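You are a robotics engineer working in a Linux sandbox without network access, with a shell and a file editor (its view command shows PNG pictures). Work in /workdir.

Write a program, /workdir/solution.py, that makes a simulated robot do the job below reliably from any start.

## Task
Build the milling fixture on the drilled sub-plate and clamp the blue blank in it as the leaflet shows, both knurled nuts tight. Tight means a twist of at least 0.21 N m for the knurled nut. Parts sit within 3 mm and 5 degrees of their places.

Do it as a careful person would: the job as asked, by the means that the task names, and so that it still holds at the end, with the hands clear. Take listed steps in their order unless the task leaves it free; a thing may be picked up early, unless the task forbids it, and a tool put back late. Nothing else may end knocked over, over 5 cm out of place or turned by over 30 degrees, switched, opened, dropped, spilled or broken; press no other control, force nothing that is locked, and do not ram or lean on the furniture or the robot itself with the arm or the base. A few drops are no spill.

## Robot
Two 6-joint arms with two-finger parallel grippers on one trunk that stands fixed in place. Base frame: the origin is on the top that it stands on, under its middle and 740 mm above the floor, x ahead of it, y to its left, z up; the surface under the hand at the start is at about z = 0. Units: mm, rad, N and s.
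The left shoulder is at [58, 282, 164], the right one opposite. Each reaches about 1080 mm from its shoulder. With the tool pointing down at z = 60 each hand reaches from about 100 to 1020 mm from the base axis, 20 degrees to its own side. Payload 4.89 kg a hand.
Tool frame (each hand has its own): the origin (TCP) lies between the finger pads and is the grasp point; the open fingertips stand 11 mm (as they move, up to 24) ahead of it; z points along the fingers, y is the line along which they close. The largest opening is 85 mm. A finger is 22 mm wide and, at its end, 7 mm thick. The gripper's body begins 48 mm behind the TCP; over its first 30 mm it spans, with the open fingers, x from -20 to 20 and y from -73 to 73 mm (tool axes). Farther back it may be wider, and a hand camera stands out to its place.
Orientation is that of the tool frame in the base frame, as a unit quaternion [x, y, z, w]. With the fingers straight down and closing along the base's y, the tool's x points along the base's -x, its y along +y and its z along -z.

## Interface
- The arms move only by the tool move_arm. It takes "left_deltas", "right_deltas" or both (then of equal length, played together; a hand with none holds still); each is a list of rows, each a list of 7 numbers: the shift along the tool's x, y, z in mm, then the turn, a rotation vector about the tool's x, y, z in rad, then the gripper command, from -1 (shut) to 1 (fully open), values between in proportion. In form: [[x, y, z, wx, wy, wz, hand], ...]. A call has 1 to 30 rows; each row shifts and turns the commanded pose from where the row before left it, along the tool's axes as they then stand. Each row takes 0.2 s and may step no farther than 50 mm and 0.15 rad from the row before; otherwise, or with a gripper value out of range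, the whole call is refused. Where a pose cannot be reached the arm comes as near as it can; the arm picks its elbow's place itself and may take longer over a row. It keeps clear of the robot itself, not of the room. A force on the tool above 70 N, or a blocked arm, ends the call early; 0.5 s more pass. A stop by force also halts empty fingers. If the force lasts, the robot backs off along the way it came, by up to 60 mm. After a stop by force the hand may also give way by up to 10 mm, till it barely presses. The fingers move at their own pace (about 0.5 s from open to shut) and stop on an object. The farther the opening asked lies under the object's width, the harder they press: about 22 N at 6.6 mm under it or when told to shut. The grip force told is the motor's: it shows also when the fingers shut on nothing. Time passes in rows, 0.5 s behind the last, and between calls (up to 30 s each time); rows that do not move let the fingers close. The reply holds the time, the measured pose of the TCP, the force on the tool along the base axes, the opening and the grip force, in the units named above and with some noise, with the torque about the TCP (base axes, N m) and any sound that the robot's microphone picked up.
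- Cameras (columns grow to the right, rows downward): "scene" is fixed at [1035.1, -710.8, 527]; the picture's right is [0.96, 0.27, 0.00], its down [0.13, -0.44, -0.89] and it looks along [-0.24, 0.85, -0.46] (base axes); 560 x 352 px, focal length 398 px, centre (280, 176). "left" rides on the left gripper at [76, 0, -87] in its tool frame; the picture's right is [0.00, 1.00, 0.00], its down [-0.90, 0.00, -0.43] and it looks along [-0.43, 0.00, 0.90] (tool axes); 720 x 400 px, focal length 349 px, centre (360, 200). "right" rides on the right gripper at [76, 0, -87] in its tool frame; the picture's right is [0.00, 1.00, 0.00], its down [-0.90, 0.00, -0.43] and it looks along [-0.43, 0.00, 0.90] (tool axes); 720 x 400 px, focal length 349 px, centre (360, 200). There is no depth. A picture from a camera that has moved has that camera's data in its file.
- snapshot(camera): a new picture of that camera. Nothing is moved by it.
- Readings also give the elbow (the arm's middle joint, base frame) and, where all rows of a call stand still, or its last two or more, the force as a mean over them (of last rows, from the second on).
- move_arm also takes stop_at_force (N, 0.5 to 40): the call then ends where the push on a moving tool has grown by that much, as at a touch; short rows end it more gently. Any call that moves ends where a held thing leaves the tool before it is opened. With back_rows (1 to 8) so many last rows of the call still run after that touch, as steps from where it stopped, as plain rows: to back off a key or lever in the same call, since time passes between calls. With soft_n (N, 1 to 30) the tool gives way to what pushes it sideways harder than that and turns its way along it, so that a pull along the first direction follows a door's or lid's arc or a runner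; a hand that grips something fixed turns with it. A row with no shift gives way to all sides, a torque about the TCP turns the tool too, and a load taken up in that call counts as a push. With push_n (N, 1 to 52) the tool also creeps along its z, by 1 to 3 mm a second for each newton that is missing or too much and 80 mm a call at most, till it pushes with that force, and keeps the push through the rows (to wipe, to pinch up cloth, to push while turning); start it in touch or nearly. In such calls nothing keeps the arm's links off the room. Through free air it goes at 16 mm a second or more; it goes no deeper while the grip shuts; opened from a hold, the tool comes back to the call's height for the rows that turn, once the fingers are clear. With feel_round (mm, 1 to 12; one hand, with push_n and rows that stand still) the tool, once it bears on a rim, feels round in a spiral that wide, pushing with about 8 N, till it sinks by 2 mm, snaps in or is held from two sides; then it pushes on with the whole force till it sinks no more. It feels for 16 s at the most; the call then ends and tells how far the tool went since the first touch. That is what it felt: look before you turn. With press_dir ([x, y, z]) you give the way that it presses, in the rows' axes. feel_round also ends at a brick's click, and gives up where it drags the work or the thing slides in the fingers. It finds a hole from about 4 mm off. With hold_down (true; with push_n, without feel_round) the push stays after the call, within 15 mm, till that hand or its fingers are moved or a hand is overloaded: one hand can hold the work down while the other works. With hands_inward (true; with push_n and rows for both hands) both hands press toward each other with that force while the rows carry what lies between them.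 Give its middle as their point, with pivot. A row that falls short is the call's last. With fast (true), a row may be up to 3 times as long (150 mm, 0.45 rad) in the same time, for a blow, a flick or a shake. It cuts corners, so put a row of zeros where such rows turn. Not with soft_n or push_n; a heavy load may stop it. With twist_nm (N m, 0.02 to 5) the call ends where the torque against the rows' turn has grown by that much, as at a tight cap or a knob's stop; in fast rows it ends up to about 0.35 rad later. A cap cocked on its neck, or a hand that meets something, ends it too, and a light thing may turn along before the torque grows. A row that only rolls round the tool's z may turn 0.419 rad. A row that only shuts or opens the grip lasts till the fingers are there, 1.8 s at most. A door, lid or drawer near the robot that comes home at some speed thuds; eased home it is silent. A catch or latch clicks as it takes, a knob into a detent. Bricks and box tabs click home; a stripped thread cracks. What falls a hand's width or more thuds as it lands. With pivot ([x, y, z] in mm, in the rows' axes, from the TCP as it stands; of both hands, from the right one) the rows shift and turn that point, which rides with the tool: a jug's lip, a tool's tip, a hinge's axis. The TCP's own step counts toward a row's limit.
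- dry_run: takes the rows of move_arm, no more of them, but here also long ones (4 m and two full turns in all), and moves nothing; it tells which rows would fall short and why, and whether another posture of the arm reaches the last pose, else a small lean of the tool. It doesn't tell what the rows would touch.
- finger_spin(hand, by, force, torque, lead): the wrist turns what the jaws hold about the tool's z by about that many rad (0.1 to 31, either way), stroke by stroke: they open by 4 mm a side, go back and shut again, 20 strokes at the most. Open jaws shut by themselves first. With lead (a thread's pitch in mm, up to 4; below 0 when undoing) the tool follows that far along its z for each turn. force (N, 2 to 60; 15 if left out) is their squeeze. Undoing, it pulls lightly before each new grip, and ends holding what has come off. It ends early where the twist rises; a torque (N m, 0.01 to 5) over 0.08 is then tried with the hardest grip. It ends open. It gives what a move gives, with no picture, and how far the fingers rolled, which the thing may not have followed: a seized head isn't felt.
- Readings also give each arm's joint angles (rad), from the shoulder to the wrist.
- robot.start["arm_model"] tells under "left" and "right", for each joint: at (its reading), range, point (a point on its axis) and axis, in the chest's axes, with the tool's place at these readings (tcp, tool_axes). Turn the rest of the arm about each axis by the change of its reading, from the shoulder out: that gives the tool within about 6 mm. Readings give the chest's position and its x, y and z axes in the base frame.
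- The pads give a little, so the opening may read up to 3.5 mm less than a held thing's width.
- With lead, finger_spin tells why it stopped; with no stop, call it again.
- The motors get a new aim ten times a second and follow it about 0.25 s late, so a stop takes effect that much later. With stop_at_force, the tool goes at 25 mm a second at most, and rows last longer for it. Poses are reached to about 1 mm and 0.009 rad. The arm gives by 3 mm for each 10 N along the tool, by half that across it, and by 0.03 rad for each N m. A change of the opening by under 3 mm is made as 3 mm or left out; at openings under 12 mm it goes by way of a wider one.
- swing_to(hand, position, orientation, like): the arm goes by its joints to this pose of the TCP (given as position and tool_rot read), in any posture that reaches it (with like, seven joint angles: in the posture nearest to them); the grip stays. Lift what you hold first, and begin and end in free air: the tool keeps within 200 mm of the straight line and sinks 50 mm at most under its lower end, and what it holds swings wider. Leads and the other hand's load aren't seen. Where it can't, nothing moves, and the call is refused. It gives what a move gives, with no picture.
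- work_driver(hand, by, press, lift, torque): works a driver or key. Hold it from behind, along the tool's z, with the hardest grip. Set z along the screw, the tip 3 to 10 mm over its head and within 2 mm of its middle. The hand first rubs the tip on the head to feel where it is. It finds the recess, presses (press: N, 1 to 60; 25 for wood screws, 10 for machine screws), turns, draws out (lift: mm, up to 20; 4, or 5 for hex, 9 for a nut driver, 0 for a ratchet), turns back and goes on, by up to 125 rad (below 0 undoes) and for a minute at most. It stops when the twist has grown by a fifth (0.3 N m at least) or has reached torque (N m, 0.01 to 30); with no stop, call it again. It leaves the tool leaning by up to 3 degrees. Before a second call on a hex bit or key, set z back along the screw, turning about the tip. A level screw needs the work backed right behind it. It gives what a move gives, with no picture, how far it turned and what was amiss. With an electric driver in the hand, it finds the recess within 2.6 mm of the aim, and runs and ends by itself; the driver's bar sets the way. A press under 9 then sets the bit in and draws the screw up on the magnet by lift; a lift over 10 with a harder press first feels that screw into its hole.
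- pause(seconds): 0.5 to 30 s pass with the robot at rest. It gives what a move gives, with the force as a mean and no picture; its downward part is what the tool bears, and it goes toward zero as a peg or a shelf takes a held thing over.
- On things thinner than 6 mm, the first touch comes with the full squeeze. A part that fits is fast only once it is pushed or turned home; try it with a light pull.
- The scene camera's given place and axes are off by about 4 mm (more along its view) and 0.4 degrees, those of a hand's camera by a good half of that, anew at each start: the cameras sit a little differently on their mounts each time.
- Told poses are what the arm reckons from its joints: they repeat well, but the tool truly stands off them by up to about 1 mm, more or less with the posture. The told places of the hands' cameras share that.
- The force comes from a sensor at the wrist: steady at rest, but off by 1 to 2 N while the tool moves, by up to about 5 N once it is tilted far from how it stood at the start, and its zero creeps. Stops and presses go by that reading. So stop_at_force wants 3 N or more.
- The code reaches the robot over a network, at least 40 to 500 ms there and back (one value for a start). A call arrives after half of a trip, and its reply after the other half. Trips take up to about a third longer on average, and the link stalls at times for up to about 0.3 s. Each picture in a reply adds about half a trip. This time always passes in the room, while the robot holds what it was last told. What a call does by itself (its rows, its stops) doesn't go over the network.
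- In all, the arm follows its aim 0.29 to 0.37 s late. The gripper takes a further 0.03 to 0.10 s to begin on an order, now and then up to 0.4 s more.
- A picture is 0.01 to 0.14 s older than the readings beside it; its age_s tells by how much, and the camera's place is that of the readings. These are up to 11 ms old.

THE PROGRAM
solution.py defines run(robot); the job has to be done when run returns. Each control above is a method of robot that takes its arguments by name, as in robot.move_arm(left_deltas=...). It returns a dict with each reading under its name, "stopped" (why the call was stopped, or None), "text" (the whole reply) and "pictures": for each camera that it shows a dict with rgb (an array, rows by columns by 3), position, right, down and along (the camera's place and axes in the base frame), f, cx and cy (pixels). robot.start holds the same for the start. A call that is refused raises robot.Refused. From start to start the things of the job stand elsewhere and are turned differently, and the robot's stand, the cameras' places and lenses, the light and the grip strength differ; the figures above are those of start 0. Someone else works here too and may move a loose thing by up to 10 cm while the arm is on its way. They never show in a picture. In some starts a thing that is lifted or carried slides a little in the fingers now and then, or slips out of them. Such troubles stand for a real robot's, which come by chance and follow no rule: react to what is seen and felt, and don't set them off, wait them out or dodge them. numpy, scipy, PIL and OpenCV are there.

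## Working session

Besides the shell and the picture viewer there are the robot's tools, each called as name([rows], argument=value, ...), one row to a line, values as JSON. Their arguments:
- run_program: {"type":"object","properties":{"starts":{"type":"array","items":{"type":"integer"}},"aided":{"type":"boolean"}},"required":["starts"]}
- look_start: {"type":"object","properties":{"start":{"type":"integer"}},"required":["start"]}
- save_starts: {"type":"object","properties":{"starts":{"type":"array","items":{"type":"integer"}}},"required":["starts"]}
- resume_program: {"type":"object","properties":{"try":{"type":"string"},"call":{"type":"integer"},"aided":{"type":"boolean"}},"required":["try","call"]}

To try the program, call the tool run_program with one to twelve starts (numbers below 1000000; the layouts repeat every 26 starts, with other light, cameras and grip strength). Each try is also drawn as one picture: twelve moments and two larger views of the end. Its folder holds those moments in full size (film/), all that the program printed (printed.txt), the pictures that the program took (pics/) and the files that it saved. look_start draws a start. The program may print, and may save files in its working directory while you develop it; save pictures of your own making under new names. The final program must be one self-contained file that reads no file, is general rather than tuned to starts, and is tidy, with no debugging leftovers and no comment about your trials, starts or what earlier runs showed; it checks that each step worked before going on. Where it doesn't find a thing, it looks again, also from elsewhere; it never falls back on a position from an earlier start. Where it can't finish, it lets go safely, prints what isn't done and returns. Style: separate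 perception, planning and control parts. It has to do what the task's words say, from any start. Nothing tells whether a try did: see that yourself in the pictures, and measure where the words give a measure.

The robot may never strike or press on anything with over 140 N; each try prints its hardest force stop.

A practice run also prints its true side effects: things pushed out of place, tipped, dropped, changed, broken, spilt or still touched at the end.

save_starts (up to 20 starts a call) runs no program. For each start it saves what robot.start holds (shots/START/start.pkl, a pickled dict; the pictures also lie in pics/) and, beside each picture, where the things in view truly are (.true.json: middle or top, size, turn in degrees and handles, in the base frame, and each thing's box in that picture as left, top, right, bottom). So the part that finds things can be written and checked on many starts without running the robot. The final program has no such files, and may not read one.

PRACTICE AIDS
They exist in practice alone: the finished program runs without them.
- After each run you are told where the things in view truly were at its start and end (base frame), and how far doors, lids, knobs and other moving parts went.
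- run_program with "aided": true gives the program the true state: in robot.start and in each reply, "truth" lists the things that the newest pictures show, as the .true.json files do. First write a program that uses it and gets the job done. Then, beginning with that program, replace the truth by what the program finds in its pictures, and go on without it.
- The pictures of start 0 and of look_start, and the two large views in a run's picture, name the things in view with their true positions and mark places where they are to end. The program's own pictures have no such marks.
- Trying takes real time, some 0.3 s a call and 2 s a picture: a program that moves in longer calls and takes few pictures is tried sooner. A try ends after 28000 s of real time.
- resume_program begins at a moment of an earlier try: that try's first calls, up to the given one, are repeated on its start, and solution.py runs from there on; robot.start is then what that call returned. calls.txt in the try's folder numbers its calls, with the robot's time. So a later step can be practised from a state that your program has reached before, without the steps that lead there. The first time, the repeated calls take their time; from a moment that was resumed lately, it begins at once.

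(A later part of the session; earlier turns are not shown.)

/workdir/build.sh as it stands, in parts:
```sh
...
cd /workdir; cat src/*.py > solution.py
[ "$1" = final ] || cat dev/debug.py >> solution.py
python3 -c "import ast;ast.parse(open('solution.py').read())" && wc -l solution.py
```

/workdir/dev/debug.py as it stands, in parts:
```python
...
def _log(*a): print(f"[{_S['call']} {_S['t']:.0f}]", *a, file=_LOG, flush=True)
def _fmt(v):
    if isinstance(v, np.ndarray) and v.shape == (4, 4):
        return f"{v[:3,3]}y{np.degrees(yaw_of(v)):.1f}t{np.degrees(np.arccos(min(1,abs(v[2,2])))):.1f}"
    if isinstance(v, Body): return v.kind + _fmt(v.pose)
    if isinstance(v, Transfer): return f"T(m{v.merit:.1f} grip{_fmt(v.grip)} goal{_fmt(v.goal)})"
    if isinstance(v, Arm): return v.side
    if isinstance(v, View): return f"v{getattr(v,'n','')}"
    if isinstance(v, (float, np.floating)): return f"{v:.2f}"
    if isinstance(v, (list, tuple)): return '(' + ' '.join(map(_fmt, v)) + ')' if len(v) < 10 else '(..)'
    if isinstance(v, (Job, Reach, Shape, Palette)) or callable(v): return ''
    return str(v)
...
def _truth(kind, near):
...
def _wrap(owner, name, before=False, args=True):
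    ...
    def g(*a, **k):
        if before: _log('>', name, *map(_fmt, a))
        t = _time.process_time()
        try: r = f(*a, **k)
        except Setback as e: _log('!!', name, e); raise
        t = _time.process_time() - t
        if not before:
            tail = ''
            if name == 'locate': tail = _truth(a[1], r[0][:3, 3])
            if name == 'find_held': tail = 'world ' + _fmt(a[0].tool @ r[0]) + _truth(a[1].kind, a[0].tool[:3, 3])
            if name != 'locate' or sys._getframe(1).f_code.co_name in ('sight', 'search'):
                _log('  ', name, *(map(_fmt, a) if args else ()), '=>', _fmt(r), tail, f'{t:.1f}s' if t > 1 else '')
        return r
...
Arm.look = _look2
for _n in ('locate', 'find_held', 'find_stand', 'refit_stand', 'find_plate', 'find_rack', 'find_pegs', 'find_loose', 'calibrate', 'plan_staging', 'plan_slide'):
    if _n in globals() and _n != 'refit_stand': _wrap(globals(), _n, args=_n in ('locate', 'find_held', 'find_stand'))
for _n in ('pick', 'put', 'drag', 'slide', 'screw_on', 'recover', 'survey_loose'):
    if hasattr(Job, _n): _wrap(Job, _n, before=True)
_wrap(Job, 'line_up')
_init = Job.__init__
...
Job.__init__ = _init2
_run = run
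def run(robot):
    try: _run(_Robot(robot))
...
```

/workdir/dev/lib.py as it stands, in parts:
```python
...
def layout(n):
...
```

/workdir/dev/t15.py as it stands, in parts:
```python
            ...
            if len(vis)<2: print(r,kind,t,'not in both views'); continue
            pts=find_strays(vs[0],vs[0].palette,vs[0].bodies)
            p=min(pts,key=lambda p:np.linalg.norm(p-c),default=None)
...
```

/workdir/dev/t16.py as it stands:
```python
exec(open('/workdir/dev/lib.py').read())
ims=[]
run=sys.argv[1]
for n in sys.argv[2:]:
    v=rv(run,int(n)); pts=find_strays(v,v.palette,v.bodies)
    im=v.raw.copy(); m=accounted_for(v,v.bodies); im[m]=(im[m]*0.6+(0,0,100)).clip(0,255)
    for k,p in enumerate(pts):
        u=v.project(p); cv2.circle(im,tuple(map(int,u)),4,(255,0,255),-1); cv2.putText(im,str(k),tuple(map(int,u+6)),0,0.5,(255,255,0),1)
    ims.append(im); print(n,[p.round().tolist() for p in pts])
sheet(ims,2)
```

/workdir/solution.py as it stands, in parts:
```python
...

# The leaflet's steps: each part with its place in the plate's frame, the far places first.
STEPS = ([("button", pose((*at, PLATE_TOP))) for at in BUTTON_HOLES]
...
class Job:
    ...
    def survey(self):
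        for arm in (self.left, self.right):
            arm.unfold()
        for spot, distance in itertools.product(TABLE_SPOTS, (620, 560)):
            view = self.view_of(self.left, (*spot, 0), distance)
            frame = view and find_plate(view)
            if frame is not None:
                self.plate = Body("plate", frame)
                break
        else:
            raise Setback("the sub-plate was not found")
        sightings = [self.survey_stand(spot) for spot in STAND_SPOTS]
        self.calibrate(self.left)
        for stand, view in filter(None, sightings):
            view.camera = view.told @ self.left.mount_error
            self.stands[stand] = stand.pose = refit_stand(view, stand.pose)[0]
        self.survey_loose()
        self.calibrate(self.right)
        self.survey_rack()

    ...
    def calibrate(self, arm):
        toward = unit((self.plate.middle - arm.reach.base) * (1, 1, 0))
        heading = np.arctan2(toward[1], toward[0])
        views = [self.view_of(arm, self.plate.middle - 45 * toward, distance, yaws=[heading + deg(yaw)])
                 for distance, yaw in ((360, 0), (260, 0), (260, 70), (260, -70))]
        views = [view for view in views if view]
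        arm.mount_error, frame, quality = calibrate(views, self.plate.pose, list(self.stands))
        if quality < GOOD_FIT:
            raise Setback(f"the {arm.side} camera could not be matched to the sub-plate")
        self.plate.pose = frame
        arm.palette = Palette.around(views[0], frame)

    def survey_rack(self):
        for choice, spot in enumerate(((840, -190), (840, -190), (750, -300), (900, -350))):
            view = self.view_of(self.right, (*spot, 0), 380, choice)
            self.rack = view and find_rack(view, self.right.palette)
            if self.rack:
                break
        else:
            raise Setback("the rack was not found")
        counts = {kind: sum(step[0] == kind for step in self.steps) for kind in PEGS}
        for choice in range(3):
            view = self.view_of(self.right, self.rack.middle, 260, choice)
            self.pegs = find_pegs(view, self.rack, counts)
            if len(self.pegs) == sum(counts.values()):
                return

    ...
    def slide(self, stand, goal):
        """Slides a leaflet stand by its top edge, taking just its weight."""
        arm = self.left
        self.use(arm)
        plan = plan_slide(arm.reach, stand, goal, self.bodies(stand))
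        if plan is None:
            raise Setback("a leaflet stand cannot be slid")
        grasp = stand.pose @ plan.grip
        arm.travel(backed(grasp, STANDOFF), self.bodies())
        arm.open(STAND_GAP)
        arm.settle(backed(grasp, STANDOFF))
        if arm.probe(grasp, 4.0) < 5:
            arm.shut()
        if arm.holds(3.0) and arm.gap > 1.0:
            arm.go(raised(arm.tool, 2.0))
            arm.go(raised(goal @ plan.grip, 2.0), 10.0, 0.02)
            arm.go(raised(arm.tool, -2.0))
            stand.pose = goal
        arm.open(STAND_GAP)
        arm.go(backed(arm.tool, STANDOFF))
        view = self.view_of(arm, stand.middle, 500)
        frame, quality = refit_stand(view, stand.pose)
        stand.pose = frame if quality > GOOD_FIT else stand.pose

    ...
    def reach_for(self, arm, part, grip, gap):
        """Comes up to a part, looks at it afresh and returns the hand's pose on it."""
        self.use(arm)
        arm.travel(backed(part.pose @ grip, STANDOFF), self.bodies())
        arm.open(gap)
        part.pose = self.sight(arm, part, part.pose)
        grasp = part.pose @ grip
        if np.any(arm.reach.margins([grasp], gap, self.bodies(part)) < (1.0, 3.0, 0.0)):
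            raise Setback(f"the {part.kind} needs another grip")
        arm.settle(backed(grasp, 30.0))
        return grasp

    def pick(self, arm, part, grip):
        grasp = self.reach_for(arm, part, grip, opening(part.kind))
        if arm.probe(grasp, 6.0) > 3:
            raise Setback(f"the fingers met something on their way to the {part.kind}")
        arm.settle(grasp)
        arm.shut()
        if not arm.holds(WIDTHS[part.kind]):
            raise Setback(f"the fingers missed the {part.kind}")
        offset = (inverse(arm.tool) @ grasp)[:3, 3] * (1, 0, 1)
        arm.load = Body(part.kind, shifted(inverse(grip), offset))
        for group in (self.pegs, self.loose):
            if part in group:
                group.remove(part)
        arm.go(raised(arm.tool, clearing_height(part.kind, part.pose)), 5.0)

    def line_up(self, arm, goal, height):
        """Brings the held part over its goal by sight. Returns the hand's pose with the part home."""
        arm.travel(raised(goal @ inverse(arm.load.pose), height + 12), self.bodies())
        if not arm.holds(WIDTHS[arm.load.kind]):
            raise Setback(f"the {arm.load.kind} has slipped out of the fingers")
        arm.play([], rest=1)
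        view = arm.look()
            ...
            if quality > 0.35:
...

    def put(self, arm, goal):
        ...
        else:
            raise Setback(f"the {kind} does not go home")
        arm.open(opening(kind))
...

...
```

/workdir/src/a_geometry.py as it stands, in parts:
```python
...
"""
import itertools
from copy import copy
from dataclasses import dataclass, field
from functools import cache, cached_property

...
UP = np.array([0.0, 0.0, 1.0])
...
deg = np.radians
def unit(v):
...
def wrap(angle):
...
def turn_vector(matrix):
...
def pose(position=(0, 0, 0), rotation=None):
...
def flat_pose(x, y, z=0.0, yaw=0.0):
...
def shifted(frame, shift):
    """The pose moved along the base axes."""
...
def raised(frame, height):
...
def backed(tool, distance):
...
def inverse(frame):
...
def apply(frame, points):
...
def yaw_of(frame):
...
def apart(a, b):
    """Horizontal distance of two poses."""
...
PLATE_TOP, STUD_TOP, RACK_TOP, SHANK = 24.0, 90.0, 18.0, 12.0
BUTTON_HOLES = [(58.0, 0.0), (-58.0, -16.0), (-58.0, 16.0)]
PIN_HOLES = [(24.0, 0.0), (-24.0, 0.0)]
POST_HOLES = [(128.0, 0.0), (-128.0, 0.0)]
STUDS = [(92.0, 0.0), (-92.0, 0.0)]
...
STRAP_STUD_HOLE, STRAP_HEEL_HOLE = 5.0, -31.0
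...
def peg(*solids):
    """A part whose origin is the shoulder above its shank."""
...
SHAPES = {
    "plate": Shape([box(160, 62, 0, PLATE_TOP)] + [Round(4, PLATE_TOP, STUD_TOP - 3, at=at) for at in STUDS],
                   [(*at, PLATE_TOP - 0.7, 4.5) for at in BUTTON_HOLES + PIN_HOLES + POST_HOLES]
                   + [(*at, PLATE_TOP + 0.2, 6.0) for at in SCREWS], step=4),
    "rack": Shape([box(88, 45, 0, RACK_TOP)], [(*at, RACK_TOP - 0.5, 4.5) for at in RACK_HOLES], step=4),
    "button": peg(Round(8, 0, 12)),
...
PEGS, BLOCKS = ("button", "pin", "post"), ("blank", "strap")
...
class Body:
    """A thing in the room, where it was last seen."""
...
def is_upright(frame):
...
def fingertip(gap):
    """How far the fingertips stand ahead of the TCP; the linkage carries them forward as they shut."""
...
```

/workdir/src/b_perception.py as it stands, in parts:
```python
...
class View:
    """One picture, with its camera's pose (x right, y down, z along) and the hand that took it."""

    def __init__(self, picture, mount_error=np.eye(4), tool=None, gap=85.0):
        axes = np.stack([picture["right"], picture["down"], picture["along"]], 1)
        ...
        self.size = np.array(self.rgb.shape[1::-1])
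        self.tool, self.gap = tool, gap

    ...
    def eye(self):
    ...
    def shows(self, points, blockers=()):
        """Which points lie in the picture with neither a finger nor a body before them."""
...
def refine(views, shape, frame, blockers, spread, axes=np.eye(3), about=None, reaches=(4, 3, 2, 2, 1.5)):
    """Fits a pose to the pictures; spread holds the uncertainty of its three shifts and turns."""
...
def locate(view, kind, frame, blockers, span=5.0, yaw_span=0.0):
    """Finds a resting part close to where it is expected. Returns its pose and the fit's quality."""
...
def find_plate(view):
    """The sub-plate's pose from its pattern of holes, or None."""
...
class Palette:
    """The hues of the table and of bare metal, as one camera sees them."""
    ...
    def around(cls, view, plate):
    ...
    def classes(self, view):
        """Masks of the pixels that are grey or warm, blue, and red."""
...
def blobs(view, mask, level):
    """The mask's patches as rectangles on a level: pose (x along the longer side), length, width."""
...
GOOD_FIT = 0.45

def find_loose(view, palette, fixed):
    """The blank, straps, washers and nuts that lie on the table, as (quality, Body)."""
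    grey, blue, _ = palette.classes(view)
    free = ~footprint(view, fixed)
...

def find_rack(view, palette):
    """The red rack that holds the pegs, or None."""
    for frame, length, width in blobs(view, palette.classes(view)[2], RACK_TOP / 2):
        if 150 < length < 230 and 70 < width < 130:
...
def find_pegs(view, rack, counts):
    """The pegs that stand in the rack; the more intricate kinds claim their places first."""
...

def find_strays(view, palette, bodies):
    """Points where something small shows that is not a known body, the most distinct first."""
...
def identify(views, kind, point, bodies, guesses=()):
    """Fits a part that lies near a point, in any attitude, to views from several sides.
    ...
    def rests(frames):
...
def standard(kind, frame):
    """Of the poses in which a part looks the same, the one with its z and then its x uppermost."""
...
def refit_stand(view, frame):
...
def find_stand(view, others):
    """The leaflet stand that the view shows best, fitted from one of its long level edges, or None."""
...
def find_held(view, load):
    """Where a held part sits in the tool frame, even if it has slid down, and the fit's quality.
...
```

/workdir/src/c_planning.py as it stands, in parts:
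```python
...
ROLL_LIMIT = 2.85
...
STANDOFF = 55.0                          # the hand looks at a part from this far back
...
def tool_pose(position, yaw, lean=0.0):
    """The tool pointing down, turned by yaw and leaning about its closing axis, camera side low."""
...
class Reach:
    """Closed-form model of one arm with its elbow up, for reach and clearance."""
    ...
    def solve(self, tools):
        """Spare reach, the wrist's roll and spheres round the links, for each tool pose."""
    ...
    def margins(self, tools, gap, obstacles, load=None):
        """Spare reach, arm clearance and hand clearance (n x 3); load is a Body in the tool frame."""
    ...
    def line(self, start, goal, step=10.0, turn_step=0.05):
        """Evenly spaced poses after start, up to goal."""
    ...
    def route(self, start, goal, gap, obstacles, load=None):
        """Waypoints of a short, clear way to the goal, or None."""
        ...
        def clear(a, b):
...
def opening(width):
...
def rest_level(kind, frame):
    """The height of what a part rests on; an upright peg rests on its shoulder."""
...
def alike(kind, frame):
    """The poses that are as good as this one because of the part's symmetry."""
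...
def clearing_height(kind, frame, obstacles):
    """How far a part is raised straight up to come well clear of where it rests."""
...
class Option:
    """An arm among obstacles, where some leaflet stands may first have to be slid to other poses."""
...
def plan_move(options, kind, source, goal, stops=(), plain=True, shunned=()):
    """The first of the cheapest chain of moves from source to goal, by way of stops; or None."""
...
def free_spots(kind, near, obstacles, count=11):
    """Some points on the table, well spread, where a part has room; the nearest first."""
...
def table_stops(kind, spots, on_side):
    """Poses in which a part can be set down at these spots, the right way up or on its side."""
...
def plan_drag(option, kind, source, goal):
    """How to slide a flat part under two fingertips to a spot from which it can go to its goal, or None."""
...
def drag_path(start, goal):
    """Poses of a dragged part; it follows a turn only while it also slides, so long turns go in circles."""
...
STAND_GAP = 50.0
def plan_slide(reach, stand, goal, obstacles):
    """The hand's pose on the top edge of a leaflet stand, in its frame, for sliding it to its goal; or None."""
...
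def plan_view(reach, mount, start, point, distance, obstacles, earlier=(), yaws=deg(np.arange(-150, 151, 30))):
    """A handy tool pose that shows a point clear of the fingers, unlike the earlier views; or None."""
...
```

```bash
cd /workdir && cat > src/d_control.py <<'E'


# ======================================================================================
# Control
# ======================================================================================

class Setback(Exception):
    """A step did not work out; it may be tried again after a new look."""


class Arm:
    """One arm with its gripper and hand camera."""

    def __init__(self, robot, side):
        self.robot, self.side = robot, side
        self.reach = Reach(robot.start, side)
        self.read(robot.start)
        self.command = 1.0
        self.load, self.width = None, 0.0       # the held part, in the tool frame, and its width
        self.mount = inverse(self.tool) @ View(robot.start["pictures"][side]).told
        self.mount_error = np.eye(4)
        self.palette = None

    def read(self, reply):
        def own(name):
            return reply[f"{self.side}_{name}"]

        self.tool = pose(own("position"), Rotation.from_quat(own("tool_rot")).as_matrix())
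        self.torque, self.gap, self.joints = own("wrist_torque"), own("finger_gap"), own("joint angles")
        self.stopped = reply["stopped"]

    def order(self, control, **arguments):
        try:
            self.read(control(**arguments))
        except self.robot.Refused as refusal:
            raise Setback(f"the {self.side} arm refused: {refusal}") from refusal

    def look(self):
        picture = self.robot.snapshot(camera=self.side)["pictures"][self.side]
        view = View(picture, self.mount_error, gap=self.gap, palette=self.palette)
        view.tool = self.tool = view.told @ inverse(self.mount)
        return view

    def play(self, poses, rest=2, **options):
        """Moves through the poses, one to a row, and rests. Returns whether it ran to its end."""
        steps = [inverse(a) @ b for a, b in zip([self.tool, *poses], poses)] + [np.eye(4)] * rest
        rows = [[*map(float, step[:3, 3]), *map(float, turn_vector(step[:3, :3])), self.command] for step in steps]
        for first in range(0, len(rows), 30):
            self.order(self.robot.move_arm, **{f"{self.side}_deltas": rows[first:first + 30]}, **options)
            if self.stopped:
                return False
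        return True

    def follow(self, poses):
        if not self.play(poses):
            raise Setback(f"the {self.side} arm was stopped on its way: {self.stopped}")

    def go(self, goal, step=12.0, turn_step=0.07):
        self.follow(self.reach.line(self.tool, goal, step, turn_step))

    def settle(self, goal):
        """Goes a short way, and corrects what the joints' play leaves over."""
        for _ in range(3):
            self.go(goal)
            miss = inverse(goal) @ self.tool
            if np.linalg.norm(miss[:3, 3]) < 0.7 and np.linalg.norm(turn_vector(miss[:3, :3])) < 0.012:
                break

    def travel(self, goal, obstacles, gap=None):
        """Goes to a pose by a clear route, gently if it carries something, and arrives with that gap."""
        if gap is not None and gap < self.gap - 3:
            self.open(gap)
        way = self.reach.route(self.tool, goal, self.gap, obstacles, self.load)
        if way is None:
            raise Setback(f"no clear way for the {self.side} arm")
        for stop in way:
            self.go(stop, *((24.0, 0.09) if self.load else (36.0, 0.13)))
        if gap is not None and abs(gap - self.gap) > 1:
            self.open(gap)

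    def withdraw(self, obstacles):
        """Draws the empty hand back along its fingers, or upward if there is no room for that."""
        ways = [backed(self.tool, STANDOFF), raised(self.tool, 40.0), backed(self.tool, 25.0), raised(self.tool, 15.0)]
        free = np.all(self.reach.margins(ways, self.gap, obstacles) > 0, axis=1)
        self.go(ways[free.argmax() if free.any() else -1], 8.0)

    def probe(self, goal, force=5.0):
        """Creeps toward a pose until it touches something. Returns how far short it stayed."""
        self.play(self.reach.line(self.tool, goal, 2.5), rest=1, stop_at_force=force)
        return float(np.linalg.norm(goal[:3, 3] - self.tool[:3, 3]))

    def feel_down(self, force=10.0, width=4.0):
        """Presses the held part down, feeling round for the hole if it bears on a rim."""
        down = [float(v) for v in -self.tool[2, :3]]
        self.play([], rest=4, push_n=force, feel_round=width, press_dir=down)

    def open(self, gap):
        self.command, self.load = float(np.clip(gap / 42.5 - 1, -1, 1)), None
        self.play([], rest=1)
        self.play([], rest=2)

    def shut(self, width):
        """Shuts the fingers. Returns whether they hold something of that width."""
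        self.command, self.width = -1.0, width
        self.play([], rest=1)
        self.play([], rest=2)
        return self.holds()

    def holds(self):
        return max(1.0, self.width - 3.6) < self.gap < self.width + 2.0

    def roll(self, angle, **options):
        """Turns the tool about its own axis. Returns whether it got all the way."""
        count = int(abs(angle) / 0.14) + 1
        return self.play([self.tool @ flat_pose(0, 0, 0, a) for a in np.linspace(0, angle, count + 1)[1:]], **options)

    def spin(self, **options):
        self.order(self.robot.finger_spin, hand=self.side, **options)
        self.command, self.load = float(self.gap / 42.5 - 1), None

    def unfold(self):
        """Rises clear of the table, and changes to the posture that the planner knows if need be."""
        self.play([raised(self.tool, h) for h in np.linspace(0, max(0.0, 450 - self.tool[2, 3]), 12)[1:]])
        above_base = self.reach.base + (140, 180 * self.reach.outward, 436)
        for position in (above_base, above_base + (0, 0, 80), above_base + (100, 60 * self.reach.outward, 0)):
            if abs(self.joints[0]) < np.pi / 2 and self.joints[5] > 0:
                return
            with suppress(Setback):
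                self.order(self.robot.swing_to, hand=self.side, position=position.tolist(), orientation=[0, 1, 0, 0],
                           like=[0, 0, 0, 1.5, 1.5, np.pi / 2, 0])
E
cat > src/e_job.py <<'E'


# ======================================================================================
# The job
# ======================================================================================

NUT_TORQUE, NUT_PROOF, NUT_PITCH = 0.32, 0.25, 1.25
ASIDE = -95.0           # a stand with its middle at this y is out of the left arm's way
MOST_MOVES = 16         # for one step of the leaflet
TABLE_SPOTS = [(850, 110), (900, 340), (700, 340), (970, 80), (850, 480), (700, 100), (650, 500)]
RACK_SPOTS = [(840, -190), (690, -150), (960, -140), (750, -340), (920, -340)]
STAND_SPOTS = [(540, 90), (230, 110)]
NEAR_SPOTS = [(520, 360), (520, -300), (520, 90)]

# The leaflet's steps: each part with its place in the plate's frame.
STEPS = ([("button", pose((*at, PLATE_TOP))) for at in BUTTON_HOLES]
         + [("pin", pose((*at, PLATE_TOP))) for at in PIN_HOLES]
         + [("post", pose((*at, PLATE_TOP))) for at in POST_HOLES]
         + [("blank", pose((0, 0, 36)))]
         + [("strap", flat_pose(*at, 60, np.pi * (at[0] > 0)) @ pose((-STRAP_STUD_HOLE, 0, 0))) for at in STUDS[::-1]]
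         + [("washer", pose((*at, 72))) for at in STUDS[::-1]]
         + [("nut", pose((*at, 80))) for at in STUDS[::-1]])


def sits_at(kind, frame, goal, above=2.5):
    """Whether a part at this pose counts as being at the goal."""
    angle = min(np.linalg.norm(turn_vector(like[:3, :3].T @ frame[:3, :3])) for like in alike(kind, goal))
    square = angle < deg(5) if kind in BLOCKS else frame[2, 2] > np.cos(deg(5))
    return square and apart(frame, goal) < 3.5 and -2.5 < frame[2, 3] - goal[2, 3] < above


class Workplace:
    """What is known of the things on the table, and the looking that keeps it true."""

    def __init__(self, robot):
        self.left, self.right = Arm(robot, "left"), Arm(robot, "right")
        self.active = self.left
        self.plate = self.rack = None
        self.stands = {}        # each leaflet stand, with the pose it was found in
        self.holes = []         # poses in which a peg stands in the rack or the plate
        self.loose = []         # parts that have been found but are not yet in their places
        self.placed = []
        self.steps = list(STEPS)

    def bodies(self, without=None):
        known = [self.plate, self.rack, *self.stands, *self.loose, *self.placed]
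        return [body for body in known if body is not None and body is not without]

    def missing(self):
        return Counter(kind for kind, _ in self.steps) - Counter(part.kind for part in self.loose)

    def park(self, arm):
        home = tool_pose(arm.reach.base + (490, 30 * arm.reach.outward, 286), 0.0)
        if np.linalg.norm(home[:3, 3] - arm.tool[:3, 3]) > 10:
            arm.travel(home, self.bodies())

    def use(self, arm):
        """Gets the other arm out of this one's way."""
        self.park(self.right if arm is self.left else self.left)
        self.active = arm

    def view_of(self, point, distance, arms=None, **options):
        """A picture of a point by the first of these arms that can take one, or None."""
        for arm in arms or sorted((self.left, self.right), key=lambda arm: arm is not self.active):
            tool = plan_view(arm.reach, arm.mount, arm.tool, np.array(point), distance, self.bodies(), **options)
            if tool is not None:
                self.use(arm)
                arm.travel(tool, self.bodies(), 85.0)
                arm.play([], rest=1)
                return arm.look()
        return None

    def views_of(self, spots, distance, arms=None, rounds=2):
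        """Pictures of one spot after another, and then of each again from elsewhere."""
        taken = {spot: [] for spot in spots}
        for spot in spots * rounds:
            view = self.view_of(spot, distance, arms, earlier=taken[spot])
            if view:
                taken[spot].append(view)
                yield view

    # ---- the first look round

    def survey(self):
        for arm in (self.left, self.right):
            arm.unfold()
        self.survey_plate()
        sightings = [self.survey_stand(spot) for spot in STAND_SPOTS]
        self.calibrate(self.left)
        for stand, view in filter(None, sightings):
            view.camera = view.told @ self.left.mount_error
            self.stands[stand] = stand.pose = refit_stand(view, stand.pose)[0]
        self.survey_loose()
        self.calibrate(self.right)
        self.survey_rack()

    def survey_plate(self):
        for distance in (620, 560):
            for view in self.views_of(on_table(TABLE_SPOTS), distance, [self.left], 1):
                frame = find_plate(view)
                if frame is not None:
                    self.plate = Body("plate", frame)
                    return
        raise Setback("the sub-plate was not found")

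    def survey_stand(self, spot):
        for view in self.views_of([(spot[0], spot[1] + aside, 130) for aside in (0, 90, -90)], 500, [self.left]):
            stand = find_stand(view, self.bodies())
            if stand:
                self.stands[stand] = stand.pose
                return stand, view
        return None

    def calibrate(self, arm):
        toward = unit((self.plate.middle - arm.reach.base) * (1, 1, 0))
        heading = np.arctan2(toward[1], toward[0])
        views = [self.view_of(self.plate.middle - 45 * toward, distance, [arm], yaws=[heading + deg(yaw)])
                 for distance, yaw in ((360, 0), (260, 0), (260, 70), (260, -70))]
        views = [view for view in views if view]
        mount_error, frame, quality = calibrate(views, self.plate.pose, list(self.stands))
        if quality < GOOD_FIT:
            raise Setback(f"the {arm.side} camera could not be matched to the sub-plate")
        arm.mount_error, arm.palette, self.plate.pose = mount_error, Palette.around(views[0], frame), frame

    def survey_loose(self):
        """Looks over the table until every part that lies on it has been seen."""
        wanted = sorted(kind for kind, _ in STEPS if kind not in PEGS)
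        fixed, found = [self.plate, *self.stands], []
        for view in self.views_of(on_table(TABLE_SPOTS), 400, [self.left], 1):
            found += find_loose(view, fixed)
            self.loose = []
            for _, body in sorted(found, key=lambda item: -item[0]):
                if self.missing()[body.kind] and all(apart(body.pose, other.pose) > 18 for other in self.loose):
                    self.loose.append(body)
            if sorted(body.kind for body in self.loose) == wanted:
                return

    def survey_rack(self):
        self.rack = next(filter(None, map(find_rack, self.views_of(on_table(RACK_SPOTS), 380, [self.right]))), None)
        if self.rack is None:
            raise Setback("the rack was not found")
        counts, pegs = Counter(kind for kind, _ in STEPS if kind in PEGS), []
        for view in self.views_of([tuple(self.rack.middle)], 260, [self.right], 3):
            pegs = max(pegs, find_pegs(view, self.rack, counts), key=len)
            if len(pegs) == counts.total():
                break
        self.loose += pegs
        self.holes = [peg.pose for peg in pegs] + [self.plate.pose @ place for kind, place in STEPS if kind in PEGS]

    # ---- keeping track of the parts

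    def sight(self, arm, part, span=6.0, yaw_span=deg(4)):
        """Updates a part's pose from the hand's camera. Returns whether it is about where it was."""
        view, turns = arm.look(), part.kind in BLOCKS or not is_upright(part.pose)
        frame, quality = locate(view, part.kind, part.pose, self.bodies(part), span, yaw_span * turns)
        if quality < (0.5 if part.kind in BLOCKS else 0.35):
            return False
        ray = unit(frame[:3, 3] - view.eye)
        grazing, ahead = np.clip((0.55 + ray[2]) / 0.3, 0, 1), unit(ray * (1, 1, 0))
        part.pose = shifted(frame, grazing * ((part.pose - frame)[:3, 3] @ ahead) * ahead)
        return True

    def inspect(self, point, expected=False):
        """Looks at a point from several sides and books a missing part that lies there. Returns it."""
        views, centres = [], []
        for _ in range(3):
            view = self.view_of(point, 270, earlier=views)
            if view:
                strays = [p for p in find_strays(view, self.bodies()) if np.linalg.norm(p - point) < 60]
                if not (strays or views or expected):
                    return None
                point = min(strays, key=lambda stray: np.linalg.norm(stray - point), default=point)
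                views.append(view)
                centres.append(point)
        places = [("peg", hole) for hole in self.holes] + [(kind, self.plate.pose @ at) for kind, at in self.steps]
        for first, centre in enumerate(centres if len(views) > 1 else ()):
            fits = []
            for kind in self.missing():
                guesses = [frame for name, frame in places if name in (kind, "peg" * (kind in PEGS))
                           and np.linalg.norm(frame[:2, 3] - centre[:2]) < 25]
                fits.append((kind, *identify(views[first:] + views[:first], kind, centre, self.bodies(), guesses)))
            kind, frame, quality = max(fits, key=lambda fit: fit[2])
            if quality > GOOD_FIT:
                self.loose.append(Body(kind, frame))
                return self.loose[-1]
        return None

    def forget_moved(self, view):
        """Strikes off the loose parts that this view should show and does not."""
        for part in list(self.loose):
            others = self.bodies(part)
            if view.shows(apply(part.pose, part.shape.skin), others).mean() > 0.9 and part.distance(view.eye[None]) < 480:
                if locate(view, part.kind, part.pose, others, 4.0)[1] < 0.25:
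                    self.loose.remove(part)

    def search(self, near):
        """Looks for the missing parts, first round a point and then farther and farther from it."""
        spots = on_table([near[:2], *TABLE_SPOTS, *RACK_SPOTS, *NEAR_SPOTS])
        spots.sort(key=lambda spot: np.linalg.norm(np.subtract(spot, near)))
        dismissed = []
        for view in self.views_of(spots[:1] + spots, 380):
            self.forget_moved(view)
            for point in sorted(find_strays(view, self.bodies()), key=lambda point: np.linalg.norm(point - near)):
                known = sum(np.linalg.norm(point - other) < 30 for other in dismissed) > 1
                if 380 < point[0] < 1100 and -480 < point[1] < 560 and not known and not self.inspect(point):
                    dismissed.append(point)
                if not self.missing():
                    return


def on_table(spots):
    return [(float(x), float(y), 0.0) for x, y in spots]


class Job(Workplace):
    """Builds the fixture step by step, and picks up again after a setback."""

    def __init__(self, robot):
        super().__init__(robot)
        self.last_seen = np.array((*TABLE_SPOTS[0], 0.0))       # where a missing part is looked for first
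        self.shunned = []                                       # hand poses that have failed in this step

    # ---- the leaflet stands

    def slide_once(self, stand, goal):
        """Slides a leaflet stand by its top edge, taking just its weight, and looks where it ends."""
        arm = self.left
        self.use(arm)
        grip = plan_slide(arm.reach, stand, goal, self.bodies(stand))
        if grip is None:
            raise Setback("a leaflet stand cannot be slid")
        grasp = stand.pose @ grip
        arm.travel(backed(grasp, STANDOFF), self.bodies(), STAND_GAP)
        arm.settle(backed(grasp, STANDOFF))
        if arm.probe(grasp, 4.0) < 5 and arm.shut(3.0):
            with suppress(Setback):
                arm.go(raised(arm.tool, 2.0))
                arm.go(raised(goal @ grip, 2.0), 10.0, 0.02)
                arm.go(raised(arm.tool, -2.0))
            moved = arm.tool @ inverse(grip)
            stand.pose = flat_pose(*moved[:2, 3], 0, yaw_of(moved))
        arm.open(STAND_GAP)
        arm.go(backed(arm.tool, STANDOFF))
        for view in self.views_of([tuple(stand.middle)], 500, [arm], 3):
            frame, quality = refit_stand(view, stand.pose)
            found = Body("stand", frame) if quality > GOOD_FIT else find_stand(view, self.bodies(stand))
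            if found:
                stand.pose = found.pose
                return

    def slide(self, stand, goal):
        for _ in range(4):
            if apart(stand.pose, goal) < 15 and abs(wrap(yaw_of(stand.pose) - yaw_of(goal))) < deg(8):
                return
            self.slide_once(stand, goal)
        raise Setback("a leaflet stand does not stay where it is slid")

    def options(self, part):
        """Both arms as things stand, then each with some of the stands slid out of its way."""
        aside = {stand: shifted(home, (0, ASIDE - home[1, 3], 0)) for stand, home in self.stands.items()}
        found = []
        for arm, wanted in ((self.right, self.stands), (self.left, aside)):
            movable = [stand for stand in wanted if apart(stand.pose, wanted[stand]) > 30]
            for count in range(len(movable) + 1):
                for group in itertools.combinations(movable, count):
                    obstacles = [Body("stand", wanted[body]) if body in group else body for body in self.bodies(part)]
                    found.append(Option(arm, obstacles, {stand: wanted[stand] for stand in group}))
        return sorted(found, key=lambda option: len(option.slides))

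    # ---- handling the parts

    def reach_for(self, part, move, gap):
        """Comes up to a part, looks at it afresh and returns the hand's pose on it.

        The part is off the books from here on, until it has been seen at rest again.
        """
        arm = move.option.arm
        self.use(arm)
        part.pose = move.start
        arm.travel(backed(part.pose @ move.grip, STANDOFF), self.bodies(), gap)
        there = self.sight(arm, part)
        grasp, self.last_seen = part.pose @ move.grip, part.middle
        if there and np.any(arm.reach.margins([grasp], gap, self.bodies(part)) < (1.0, 3.0, -0.3)):
            raise Setback(f"the {part.kind} needs another grip")
        self.loose.remove(part)
        if not there:
            raise Setback(f"the {part.kind} is not where it was")
        arm.settle(backed(grasp, 30.0))
        return grasp

    def grasp(self, part, move):
        arm = move.option.arm
        grasp = self.reach_for(part, move, opening(move.width))
        if arm.probe(grasp, 6.0) > 3:
            raise Setback(f"the fingers met something on their way to the {part.kind}")
        arm.settle(grasp)
        if not arm.shut(move.width):
            raise Setback(f"the fingers missed the {part.kind}")
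        arm.load = Body(part.kind, shifted(inverse(move.grip), (inverse(arm.tool) @ grasp)[:3, 3] * (1, 0, 1)))

    def line_up(self, arm, goal, height):
        """Brings the held part over its goal by sight. Returns the hand's pose with the part home."""
        arm.travel(raised(goal @ inverse(arm.load.pose), height), self.bodies())
        if not arm.holds():
            raise Setback(f"the {arm.load.kind} has slipped out of the fingers")
        arm.play([], rest=1)
        view = arm.look()
        arm.load.pose = find_held(view, arm.load)[0]
        for base in (self.plate, self.rack):
            if base.distance(goal[None, :3, 3] * (1, 1, 0)) <= 0:
                blockers = self.bodies(base) + [Body(arm.load.kind, view.tool @ arm.load.pose)]
                seen, quality = refine([view], base.shape, base.pose, blockers, (1.5, 1.5, 0.7, 0, 0, 0.003))
                goal = seen @ inverse(base.pose) @ goal if quality > 0.35 else goal
        home = goal @ inverse(arm.load.pose)
        arm.settle(raised(home, height - 5))
        return home

    def put(self, arm, goal):
        """Sets the held part down at its goal, feeling for the hole or stud if there is one."""
        kind = arm.load.kind
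        height = clearing_height(kind, goal, self.bodies())
        for _ in range(3):
            home = self.line_up(arm, goal, height)
            arm.probe(raised(home, -3.0))
            if goal[2, 3] > 15 and arm.tool[2, 3] - home[2, 3] > 6.0:
                arm.feel_down()
            if goal[2, 3] > 15 and 1.5 < arm.tool[2, 3] - home[2, 3] < 7.0:
                arm.probe(raised(arm.tool, -10.0), 10.0)
            if arm.tool[2, 3] - home[2, 3] < 7.0 and arm.holds():
                return self.release(arm, kind, goal, home)
            arm.go(raised(arm.tool, home[2, 3] + height - arm.tool[2, 3]), 5.0)
        raise Setback(f"the {kind} does not go home")

    def release(self, arm, kind, goal, home):
        """Lets go of a part and books it where it is seen; looks closely unless it was felt to seat."""
        part, seated = Body(kind, goal), abs(arm.tool[2, 3] - home[2, 3]) < 3.0
        self.last_seen = part.middle
        arm.open(opening(arm.width))
        arm.withdraw(self.bodies() + [part])
        if seated and self.sight(arm, part, 4.0) and sits_at(kind, part.pose, goal):
            part.pose = goal if goal[2, 3] > PLATE_TOP - 1 else part.pose
            self.loose.append(part)
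            return part
        return self.inspect(self.last_seen, expected=True)

    def screw_on(self, arm, goal):
        """Starts the held nut on its stud, then runs it down."""
        home = self.line_up(arm, goal, clearing_height("nut", goal, self.bodies()) + 2)
        arm.probe(raised(home, 2.0), 4.0)
        arm.feel_down(6.0, 3.0)
        arm.roll(min(4.5, ROLL_LIMIT + arm.reach.solve(arm.tool[None])[1][0]), push_n=5.0)
        if not arm.holds() or apart(arm.tool, home) > 4.5:
            raise Setback("the nut did not start on its stud")
        return self.tighten(arm, goal, home)

    def tighten(self, arm, goal, home):
        """Spins the nut down until it also stands a twist of the wrist."""
        self.last_seen = goal[:3, 3]
        for _ in range(6):
            arm.spin(by=19.0, force=15.0, torque=NUT_TORQUE, lead=NUT_PITCH)
            if arm.tool[2, 3] - home[2, 3] < -6:
                break
            if arm.stopped or arm.tool[2, 3] - home[2, 3] < 0:
                if not arm.shut(arm.width):
                    break
                if not arm.roll(0.5, twist_nm=NUT_PROOF) and abs(arm.torque[2]) > NUT_PROOF - 0.03:
                    return self.release(arm, "nut", goal, shifted(home, -1.5 * UP))
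        raise Setback("the nut does not come tight")

    def drag(self, part, move):
        """Slides a flat part over the table under two fingertips."""
        arm = move.option.arm
        touch = self.reach_for(part, move, move.width)
        arm.settle(raised(touch, 6.0))
        arm.probe(raised(touch, -6.0), 4.0)
        if abs(arm.tool[2, 3] - touch[2, 3]) > 4.5:
            raise Setback(f"the fingers did not land on the {part.kind}")
        arm.go(raised(arm.tool, -3.5))
        arm.follow([frame @ inverse(part.pose) @ arm.tool for frame in drag_path(part.pose, move.goal)])
        arm.go(raised(arm.tool, 10.0))
        part.pose = move.goal
        self.last_seen = part.middle
        arm.withdraw(self.bodies() + [part])
        if self.sight(arm, part, 14.0, deg(24)):
            self.loose.append(part)

    def let_go(self, arm):
        """Empties the hand without dropping anything, and draws it back."""
        if arm.load is not None:
            self.last_seen = arm.tool[:3, 3] * (1, 1, 0)
            if arm.gap > 2:
                with suppress(Setback):
                    self.set_aside(arm)
        arm.open(max(opening(arm.gap), 20.0) if arm.command < -0.9 else arm.gap)
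        with suppress(Setback):
            arm.withdraw(self.bodies())

    def set_aside(self, arm):
        """Lowers whatever the hand holds onto a free spot of the table."""
        load = Body(arm.load.kind, arm.tool @ arm.load.pose)
        drop = apply(load.pose, load.shape.corners)[:, 2].min()
        for spot in free_spots(load.kind, load.middle, self.bodies()):
            tool = shifted(arm.tool, spot - load.middle * (1, 1, 0) - drop * UP)
            if np.all(arm.reach.margins([raised(tool, 5.0), raised(tool, 30.0)], 85.0, self.bodies()) > 0):
                arm.travel(raised(tool, 30.0), self.bodies())
                arm.probe(raised(tool, -20.0))
                self.last_seen = spot
                return

    # ---- the leaflet's steps

    def plan(self, part, goal):
        """The part's next move: straight to its goal if that can be done, else toward it."""
        kind, options = part.kind, self.options(part)
        usual = [option for option in options if not (option.slides and kind in PEGS)]
        spots = free_spots(kind, goal[:3, 3], [body for option in options for body in option.obstacles])
        stops = table_stops(kind, spots, on_side=False)
        if kind in PEGS:
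            others = [body for body in self.loose + self.placed if body is not part]
            stops = [hole for hole in self.holes if apart(hole, part.pose) > 5 and apart(hole, goal) > 5
                     and all(body.distance(hole[None, :3, 3] + 5 * UP) > 13 for body in others)]
        for some_options, some_stops, plain in ((usual, [], True), (usual, stops, True), (options, [], False),
                                                (options, stops + table_stops(kind, spots, on_side=True), False)):
            move = plan_move(some_options, kind, part.pose, goal, some_stops, plain, self.shunned)
            if move is not None:
                return move, False
        for option in options if kind in BLOCKS and is_upright(part.pose) else ():
            move = plan_drag(option, kind, part.pose, goal)
            if move is not None:
                return move, True
        return None, False

    def advance(self, kind, goal):
        """Moves a part of this kind toward its goal. Returns it once it is seen to be there."""
        def in_hole(part):
            return any(sits_at(kind, part.pose, hole) for hole in self.holes)

        parts = [part for part in self.loose if part.kind == kind]
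        for part in sorted(parts, key=lambda part: (apart(part.pose, goal) > 5, in_hole(part), apart(part.pose, goal))):
            if kind != "nut" and sits_at(kind, part.pose, goal):
                return part
            on_stud = kind == "nut" and sits_at(kind, part.pose, goal, above=10.0)
            if on_stud:
                move, dragged = plan_move(self.options(part), kind, part.pose, goal, plain=True), False
            else:
                move, dragged = self.plan(part, goal)
            if move is not None:
                break
        else:
            raise Setback(f"no hand can take a {kind} to its place")
        for stand, there in move.option.slides.items():
            self.slide(stand, there)
        arm = move.option.arm
        self.shunned.append(move.start @ move.grip)
        if dragged:
            part = self.drag(part, move)
        else:
            self.grasp(part, move)
            if on_stud:
                part = self.tighten(arm, goal, goal @ move.grip)
            else:
                arm.go(raised(arm.tool, clearing_height(kind, part.pose, self.bodies())), 5.0)
                screws = kind == "nut" and sits_at(kind, move.goal, goal)
                part = (self.screw_on if screws else self.put)(arm, move.goal)
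        self.shunned.pop()
        return part if part is not None and part.kind == kind and sits_at(kind, part.pose, goal) else None

    def do_step(self, kind, goal):
        self.shunned, given_up = [], Counter()
        for _ in range(MOST_MOVES):
            try:
                if self.missing() - given_up:
                    self.search(self.last_seen)
                    given_up = self.missing()
                if all(part.kind != kind for part in self.loose):
                    break
                part = self.advance(kind, goal)
                if part is not None:
                    return part
            except Setback as trouble:
                print(f"Trying again: {trouble}.")
                self.let_go(self.active)
        raise Setback(f"a {kind} could not be put in its place")

    def build(self):
        while self.steps:
            kind, place = self.steps[0]
            part = self.do_step(kind, self.plate.pose @ place)
            self.loose.remove(part)
            self.placed.append(part)
            self.steps.pop(0)

    def tidy_up(self):
        """Slides the leaflet stands back and takes the hands clear."""
        for stand, home in self.stands.items():
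            self.slide(stand, home)
        for arm in (self.left, self.right):
            self.park(arm)


def persist(job, action, tries):
    """Does something, again after a setback. Returns whether it was done."""
    for _ in range(tries):
        try:
            action()
            return True
        except Setback as trouble:
            print(f"Setback: {trouble}.")
            with suppress(Setback):
                job.let_go(job.active)
    return False


def run(robot):
    job = Job(robot)
    if persist(job, job.survey, 3):
        persist(job, job.build, 1)
    if not persist(job, job.tidy_up, 3):
        print("Not done: the leaflet stands may not be back in their places.")
    if job.steps:
        print("Not done: still to be fitted are", ", ".join(kind for kind, _ in job.steps) + ".")
    else:
        print("Done: the fixture is built and both nuts are tight.")
E
python3 - <<'E'
p='src/a_geometry.py'; s=open(p).read()
s=s.replace("import itertools\nfrom copy import copy","import itertools\nfrom collections import Counter\nfrom contextlib import suppress\nfrom copy import copy")
open(p,'w').write(s)
p='src/b_perception.py'; s=open(p).read()
s=s.replace("tool=None, gap=85.0):","tool=None, gap=85.0, palette=None):").replace("self.tool, self.gap = tool, gap","self.tool, self.gap, self.palette = tool, gap, palette")
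s=s.replace("def find_loose(view, palette, fixed)","def find_loose(view, fixed)").replace("def find_rack(view, palette)","def find_rack(view)").replace("def find_strays(view, palette, bodies)","def find_strays(view, bodies)")
s=s.replace("= palette.classes(view)","= view.palette.classes(view)").replace("blobs(view, palette.classes(view)[2]","blobs(view, view.palette.classes(view)[2]")
open(p,'w').write(s)
E
sed -i 's/find_strays(vs\[0\],vs\[0\].palette,/find_strays(vs[0],/; s/find_strays(v,v.palette,/find_strays(v,/' dev/t14.py dev/t15.py dev/t16.py; python3 --version; grep -n "python\|Python" -r runs/020_start29/printed.txt | head
```

```text
Python 3.13.15
```

```bash
cd /workdir && python3 - <<'E'
p='src/e_job.py'; s=open(p).read()
def rep(a,b):
    global s
    assert s.count(a)==1,(a,s.count(a)); s=s.replace(a,b)
rep('''    square = angle < deg(5) if kind in BLOCKS else frame[2, 2] > np.cos(deg(5))
''','''    square = angle < deg(5) if kind in BLOCKS else frame[:3, 2] @ goal[:3, 2] > np.cos(deg(5))
''')
rep('''        self.placed = []
        self.steps = list(STEPS)
''','''        self.latest = None      # the one of them that was found or set down last
        self.placed = []
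        self.steps = list(STEPS)
''')
rep('''    def park(self, arm):''','''    def book(self, part):
        self.loose.append(part)
        self.latest = part
        return part

    def park(self, arm):''')
rep('''                self.loose.append(Body(kind, frame))
                return self.loose[-1]''','''                return self.book(Body(kind, frame))''')
rep('''        height = clearing_height(kind, goal, self.bodies())
        for _ in range(3):''','''        height, fitted = clearing_height(kind, goal, self.bodies()), rest_level(kind, goal) > 1
        for _ in range(3):''')
s=s.replace("if goal[2, 3] > 15 and","if fitted and")
rep('''            part.pose = goal if goal[2, 3] > PLATE_TOP - 1 else part.pose
            self.loose.append(part)
            return part''','''            part.pose = goal if rest_level(kind, goal) > RACK_TOP + 1 else part.pose
            return self.book(part)''')
rep('''            if arm.stopped or arm.tool[2, 3] - home[2, 3] < 0:
                if not arm.shut(arm.width):
                    break
                if not arm.roll(0.5, twist_nm=NUT_PROOF) and abs(arm.torque[2]) > NUT_PROOF - 0.03:
                    return self.release(arm, "nut", goal, shifted(home, -1.5 * UP))''','''            if arm.stopped and arm.shut(arm.width):
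                if not arm.roll(0.5, twist_nm=NUT_PROOF) and abs(arm.torque[2]) > NUT_PROOF - 0.03:
                    return self.release(arm, "nut", goal, raised(home, -1.5))''')
rep('''        if self.sight(arm, part, 14.0, deg(24)):
            self.loose.append(part)''','''        return self.book(part) if self.sight(arm, part, 14.0, deg(24)) else None''')
rep('''        arm.open(max(opening(arm.gap), 20.0) if arm.command < -0.9 else arm.gap)
''','''        if arm.command == -1.0:
            arm.open(opening(arm.gap) + 4)
''')
rep('''        def in_hole(part):
            return any(sits_at(kind, part.pose, hole) for hole in self.holes)

        parts = [part for part in self.loose if part.kind == kind]
        for part in sorted(parts, key=lambda part: (apart(part.pose, goal) > 5, in_hole(part), apart(part.pose, goal))):''','''        parts = [part for part in self.loose if part.kind == kind]
        for part in sorted(parts, key=lambda part: (part is not self.latest, apart(part.pose, goal))):''')
open(p,'w').write(s)

p='dev/debug.py'; s=open(p).read()
rep('''    if isinstance(v, Transfer): return f"T(m{v.merit:.1f} grip{_fmt(v.grip)} goal{_fmt(v.goal)})"''','''    if isinstance(v, Move):
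        def ln(f): t = f @ v.grip; return f"{np.degrees(np.arccos(min(1, -t[2, 2]))) * np.sign(-t[2, 0]):.0f}"
        return f"M({v.option.arm.side} c{v.cost:.1f} w{v.width:.0f} lean {ln(v.start)}>{ln(v.goal)} tip{apply(v.grip, (0, 0, fingertip(v.width)))} to {_fmt(v.goal)}{' slide%d' % len(v.option.slides) if v.option.slides else ''})"''')
rep("np.arccos(min(1,abs(v[2,2])))","np.arccos(np.clip(v[2,2],-1,1))")
rep('''            if name == 'find_held': tail''','''            if name == 'identify': tail = _fmt(a[0]) + a[1] + ' mid' + str(apply(r[0], SHAPES[a[1]].middle)) + _truth(a[1], r[0][:3, 3])
            if name == 'find_strays': tail = _fmt(a[0])
            if name == 'find_held': tail''')
rep("in ('sight', 'search')","in ('sight',)")
rep("'calibrate', 'plan_staging', 'plan_slide')","'calibrate', 'identify', 'find_strays')")
rep("('pick', 'put', 'drag', 'slide', 'screw_on', 'recover', 'survey_loose')","('grasp', 'put', 'drag', 'slide_once', 'screw_on', 'tighten', 'let_go', 'set_aside', 'search', 'inspect')")
rep("_wrap(Job, 'line_up')","_wrap(Job, 'plan', args=False)")
rep("isinstance(v, (Job, Reach, Shape, Palette))","isinstance(v, (Job, Reach, Shape, Palette, Option))")
rep("_run = run\n","_print = print\ndef print(*a, **k):\n    _print(*a, **k)\n    if 'file' not in k: _log('PRINT', *a)\n_run = run\n")
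open(p,'w').write(s)
E
cat > dev/sim.py <<'E'
exec(open('/workdir/dev/lib.py').read())
from types import SimpleNamespace as NS
ST=pickle.load(open('/workdir/shots/0/start.pkl','rb'))
def ln(v,f): t=f@v.grip; return f"{np.degrees(np.arccos(min(1,-t[2,2])))*np.sign(-t[2,0]):.0f}"
def fm(v): return f"{v.option.arm.side[0]} c{v.cost:.1f} w{v.width:.0f} {ln(v,v.start)}>{ln(v,v.goal)} {v.goal[:3,3].round().astype(int).tolist()}t{np.degrees(np.arccos(v.goal[2,2].clip(-1,1))):.0f}{' S%d'%len(v.option.slides) if v.option.slides else ''}"
def fake(n,rng=None,noise=0):
    j=Job.__new__(Job); B=layout(n)
    if rng is not None:
        off=flat_pose(*rng.normal(0,noise,2),0,0)
        for b in B: b.pose=off@b.pose
    j.left,j.right=(NS(side=s,reach=Reach(ST,s)) for s in ('left','right'))
    j.plate,j.rack=B[:2]; j.stands={b:b.pose for b in B if b.kind=='stand'}; j.loose=[b for b in B[2:] if b.kind!='stand']; j.placed=[]; j.steps=list(STEPS); j.shunned=[]; j.latest=None
    j.holes=[b.pose for b in j.loose if b.kind in PEGS]+[j.plate.pose@p for k,p in STEPS if k in PEGS]
    return j
def route_ok(j,part,m):
    r=m.option.arm.reach; obs=m.option.obstacles; load=Body(part.kind,inverse(m.grip))
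    a=raised(m.start@m.grip,clearing_height(part.kind,m.start,obs)); b=raised(m.goal@m.grip,clearing_height(part.kind,m.goal,obs))
    return r.route(a,b,m.width,obs,load) is not None
def step(j,part=None,most=6):
    kind,place=j.steps[0]; goal=j.plate.pose@place; out=[]
    part=part or min((b for b in j.loose if b.kind==kind),key=lambda b:apart(b.pose,goal))
    for _ in range(most):
        t=time.time(); m,drag=j.plan(part,goal)
        if m is None: out.append('NONE'); break
        for s,p in m.option.slides.items(): s.pose=p
        out.append(('DRAG %d '%np.degrees(wrap(yaw_of(m.goal)-yaw_of(m.start))) if drag else '' if route_ok(j,part,m) else 'NOROUTE ')+fm(m)+f' {time.time()-t:.0f}s'); part.pose=standard(kind,m.goal)
        if sits_at(kind,part.pose,goal): break
    else: out.append('LOOP')
    part.pose=goal; j.loose.remove(part); j.placed.append(part); j.steps.pop(0)
    return kind+': '+' | '.join(out)
if __name__=='__main__' and sys.argv[0].endswith('sim.py'):
    for n in map(int,sys.argv[1:]):
        j=fake(n); print('layout',n,dict(j.missing()))
        while j.steps: print('  ',step(j),flush=True)
E
time python3 dev/sim.py 0 4
```

```text
layout 0 {}
   button: r c7.5 w16 -45>-45 [835, 168, 24]t0 2s
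   button: r c6.1 w16 -15>-15 [851, 52, 24]t0 1s
   button: r c6.1 w16 -15>-15 [819, 52, 24]t0 1s
   pin: r c7.3 w16 -30>-30 [835, 134, 24]t0 2s
   pin: r c6.4 w16 -23>-23 [835, 86, 24]t0 2s
   post: r c10.5 w20 0>0 [835, -18, 24]t0 4s | l c6.3 w20 -23>-23 [835, 238, 24]t0 3s
   post: r c4.2 w20 0>0 [835, -18, 24]t0 1s
   blank: DRAG 14 l c3.3 w70 22>22 [953, 167, 0]t0 S2 4s | l c5.9 w54 -23>-23 [835, 110, 36]t0 1s
   strap: l c5.3 w26 0>0 [835, 13, 60]t0 1s
   strap: l c4.7 w26 0>0 [835, 207, 60]t0 1s
   washer: l c5.0 w23 0>0 [835, 18, 72]t0 2s
   washer: l c4.6 w23 0>0 [835, 202, 72]t0 1s
   nut: l c5.2 w30 0>0 [835, 18, 80]t0 1s
   nut: l c9.1 w30 -15>-15 [725, 100, 0]t0 12s | l c4.0 w30 0>0 [835, 202, 80]t0 3s
layout 4 {}
   button: r c9.0 w16 -52>-53 [835, 168, 24]t0 1s
   button: r c6.4 w16 -15>-15 [851, 52, 24]t0 1s
   button: r c7.1 w16 -23>-23 [819, 52, 24]t0 1s
   pin: r c12.2 w16 0>0 [835, -18, 24]t0 3s | l c7.6 w16 -30>-30 [835, 134, 24]t0 1s
   pin: r c6.8 w16 -23>-23 [835, 86, 24]t0 2s
   post: r c10.5 w20 0>0 [835, -18, 24]t0 3s | l c6.3 w20 -23>-23 [835, 238, 24]t0 3s
   post: r c4.2 w20 0>0 [835, -18, 24]t0 1s
   blank: l c10.5 w54 -38>-38 [835, 110, 36]t0 S2 2s
   strap: l c5.2 w26 0>0 [835, 13, 60]t0 1s
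   strap: l c4.6 w26 0>0 [835, 207, 60]t0 1s
   washer: l c5.0 w23 0>0 [835, 18, 72]t0 2s
   washer: l c5.9 w23 8>8 [835, 202, 72]t0 1s
   nut: l c4.5 w30 0>0 [835, 18, 80]t0 1s
   nut: l c9.4 w30 -23>-23 [725, 100, 0]t0 13s | l c4.0 w30 0>0 [835, 202, 80]t0 3s
real	1m23.076s
user	2m11.842s
sys	0m5.688s
```

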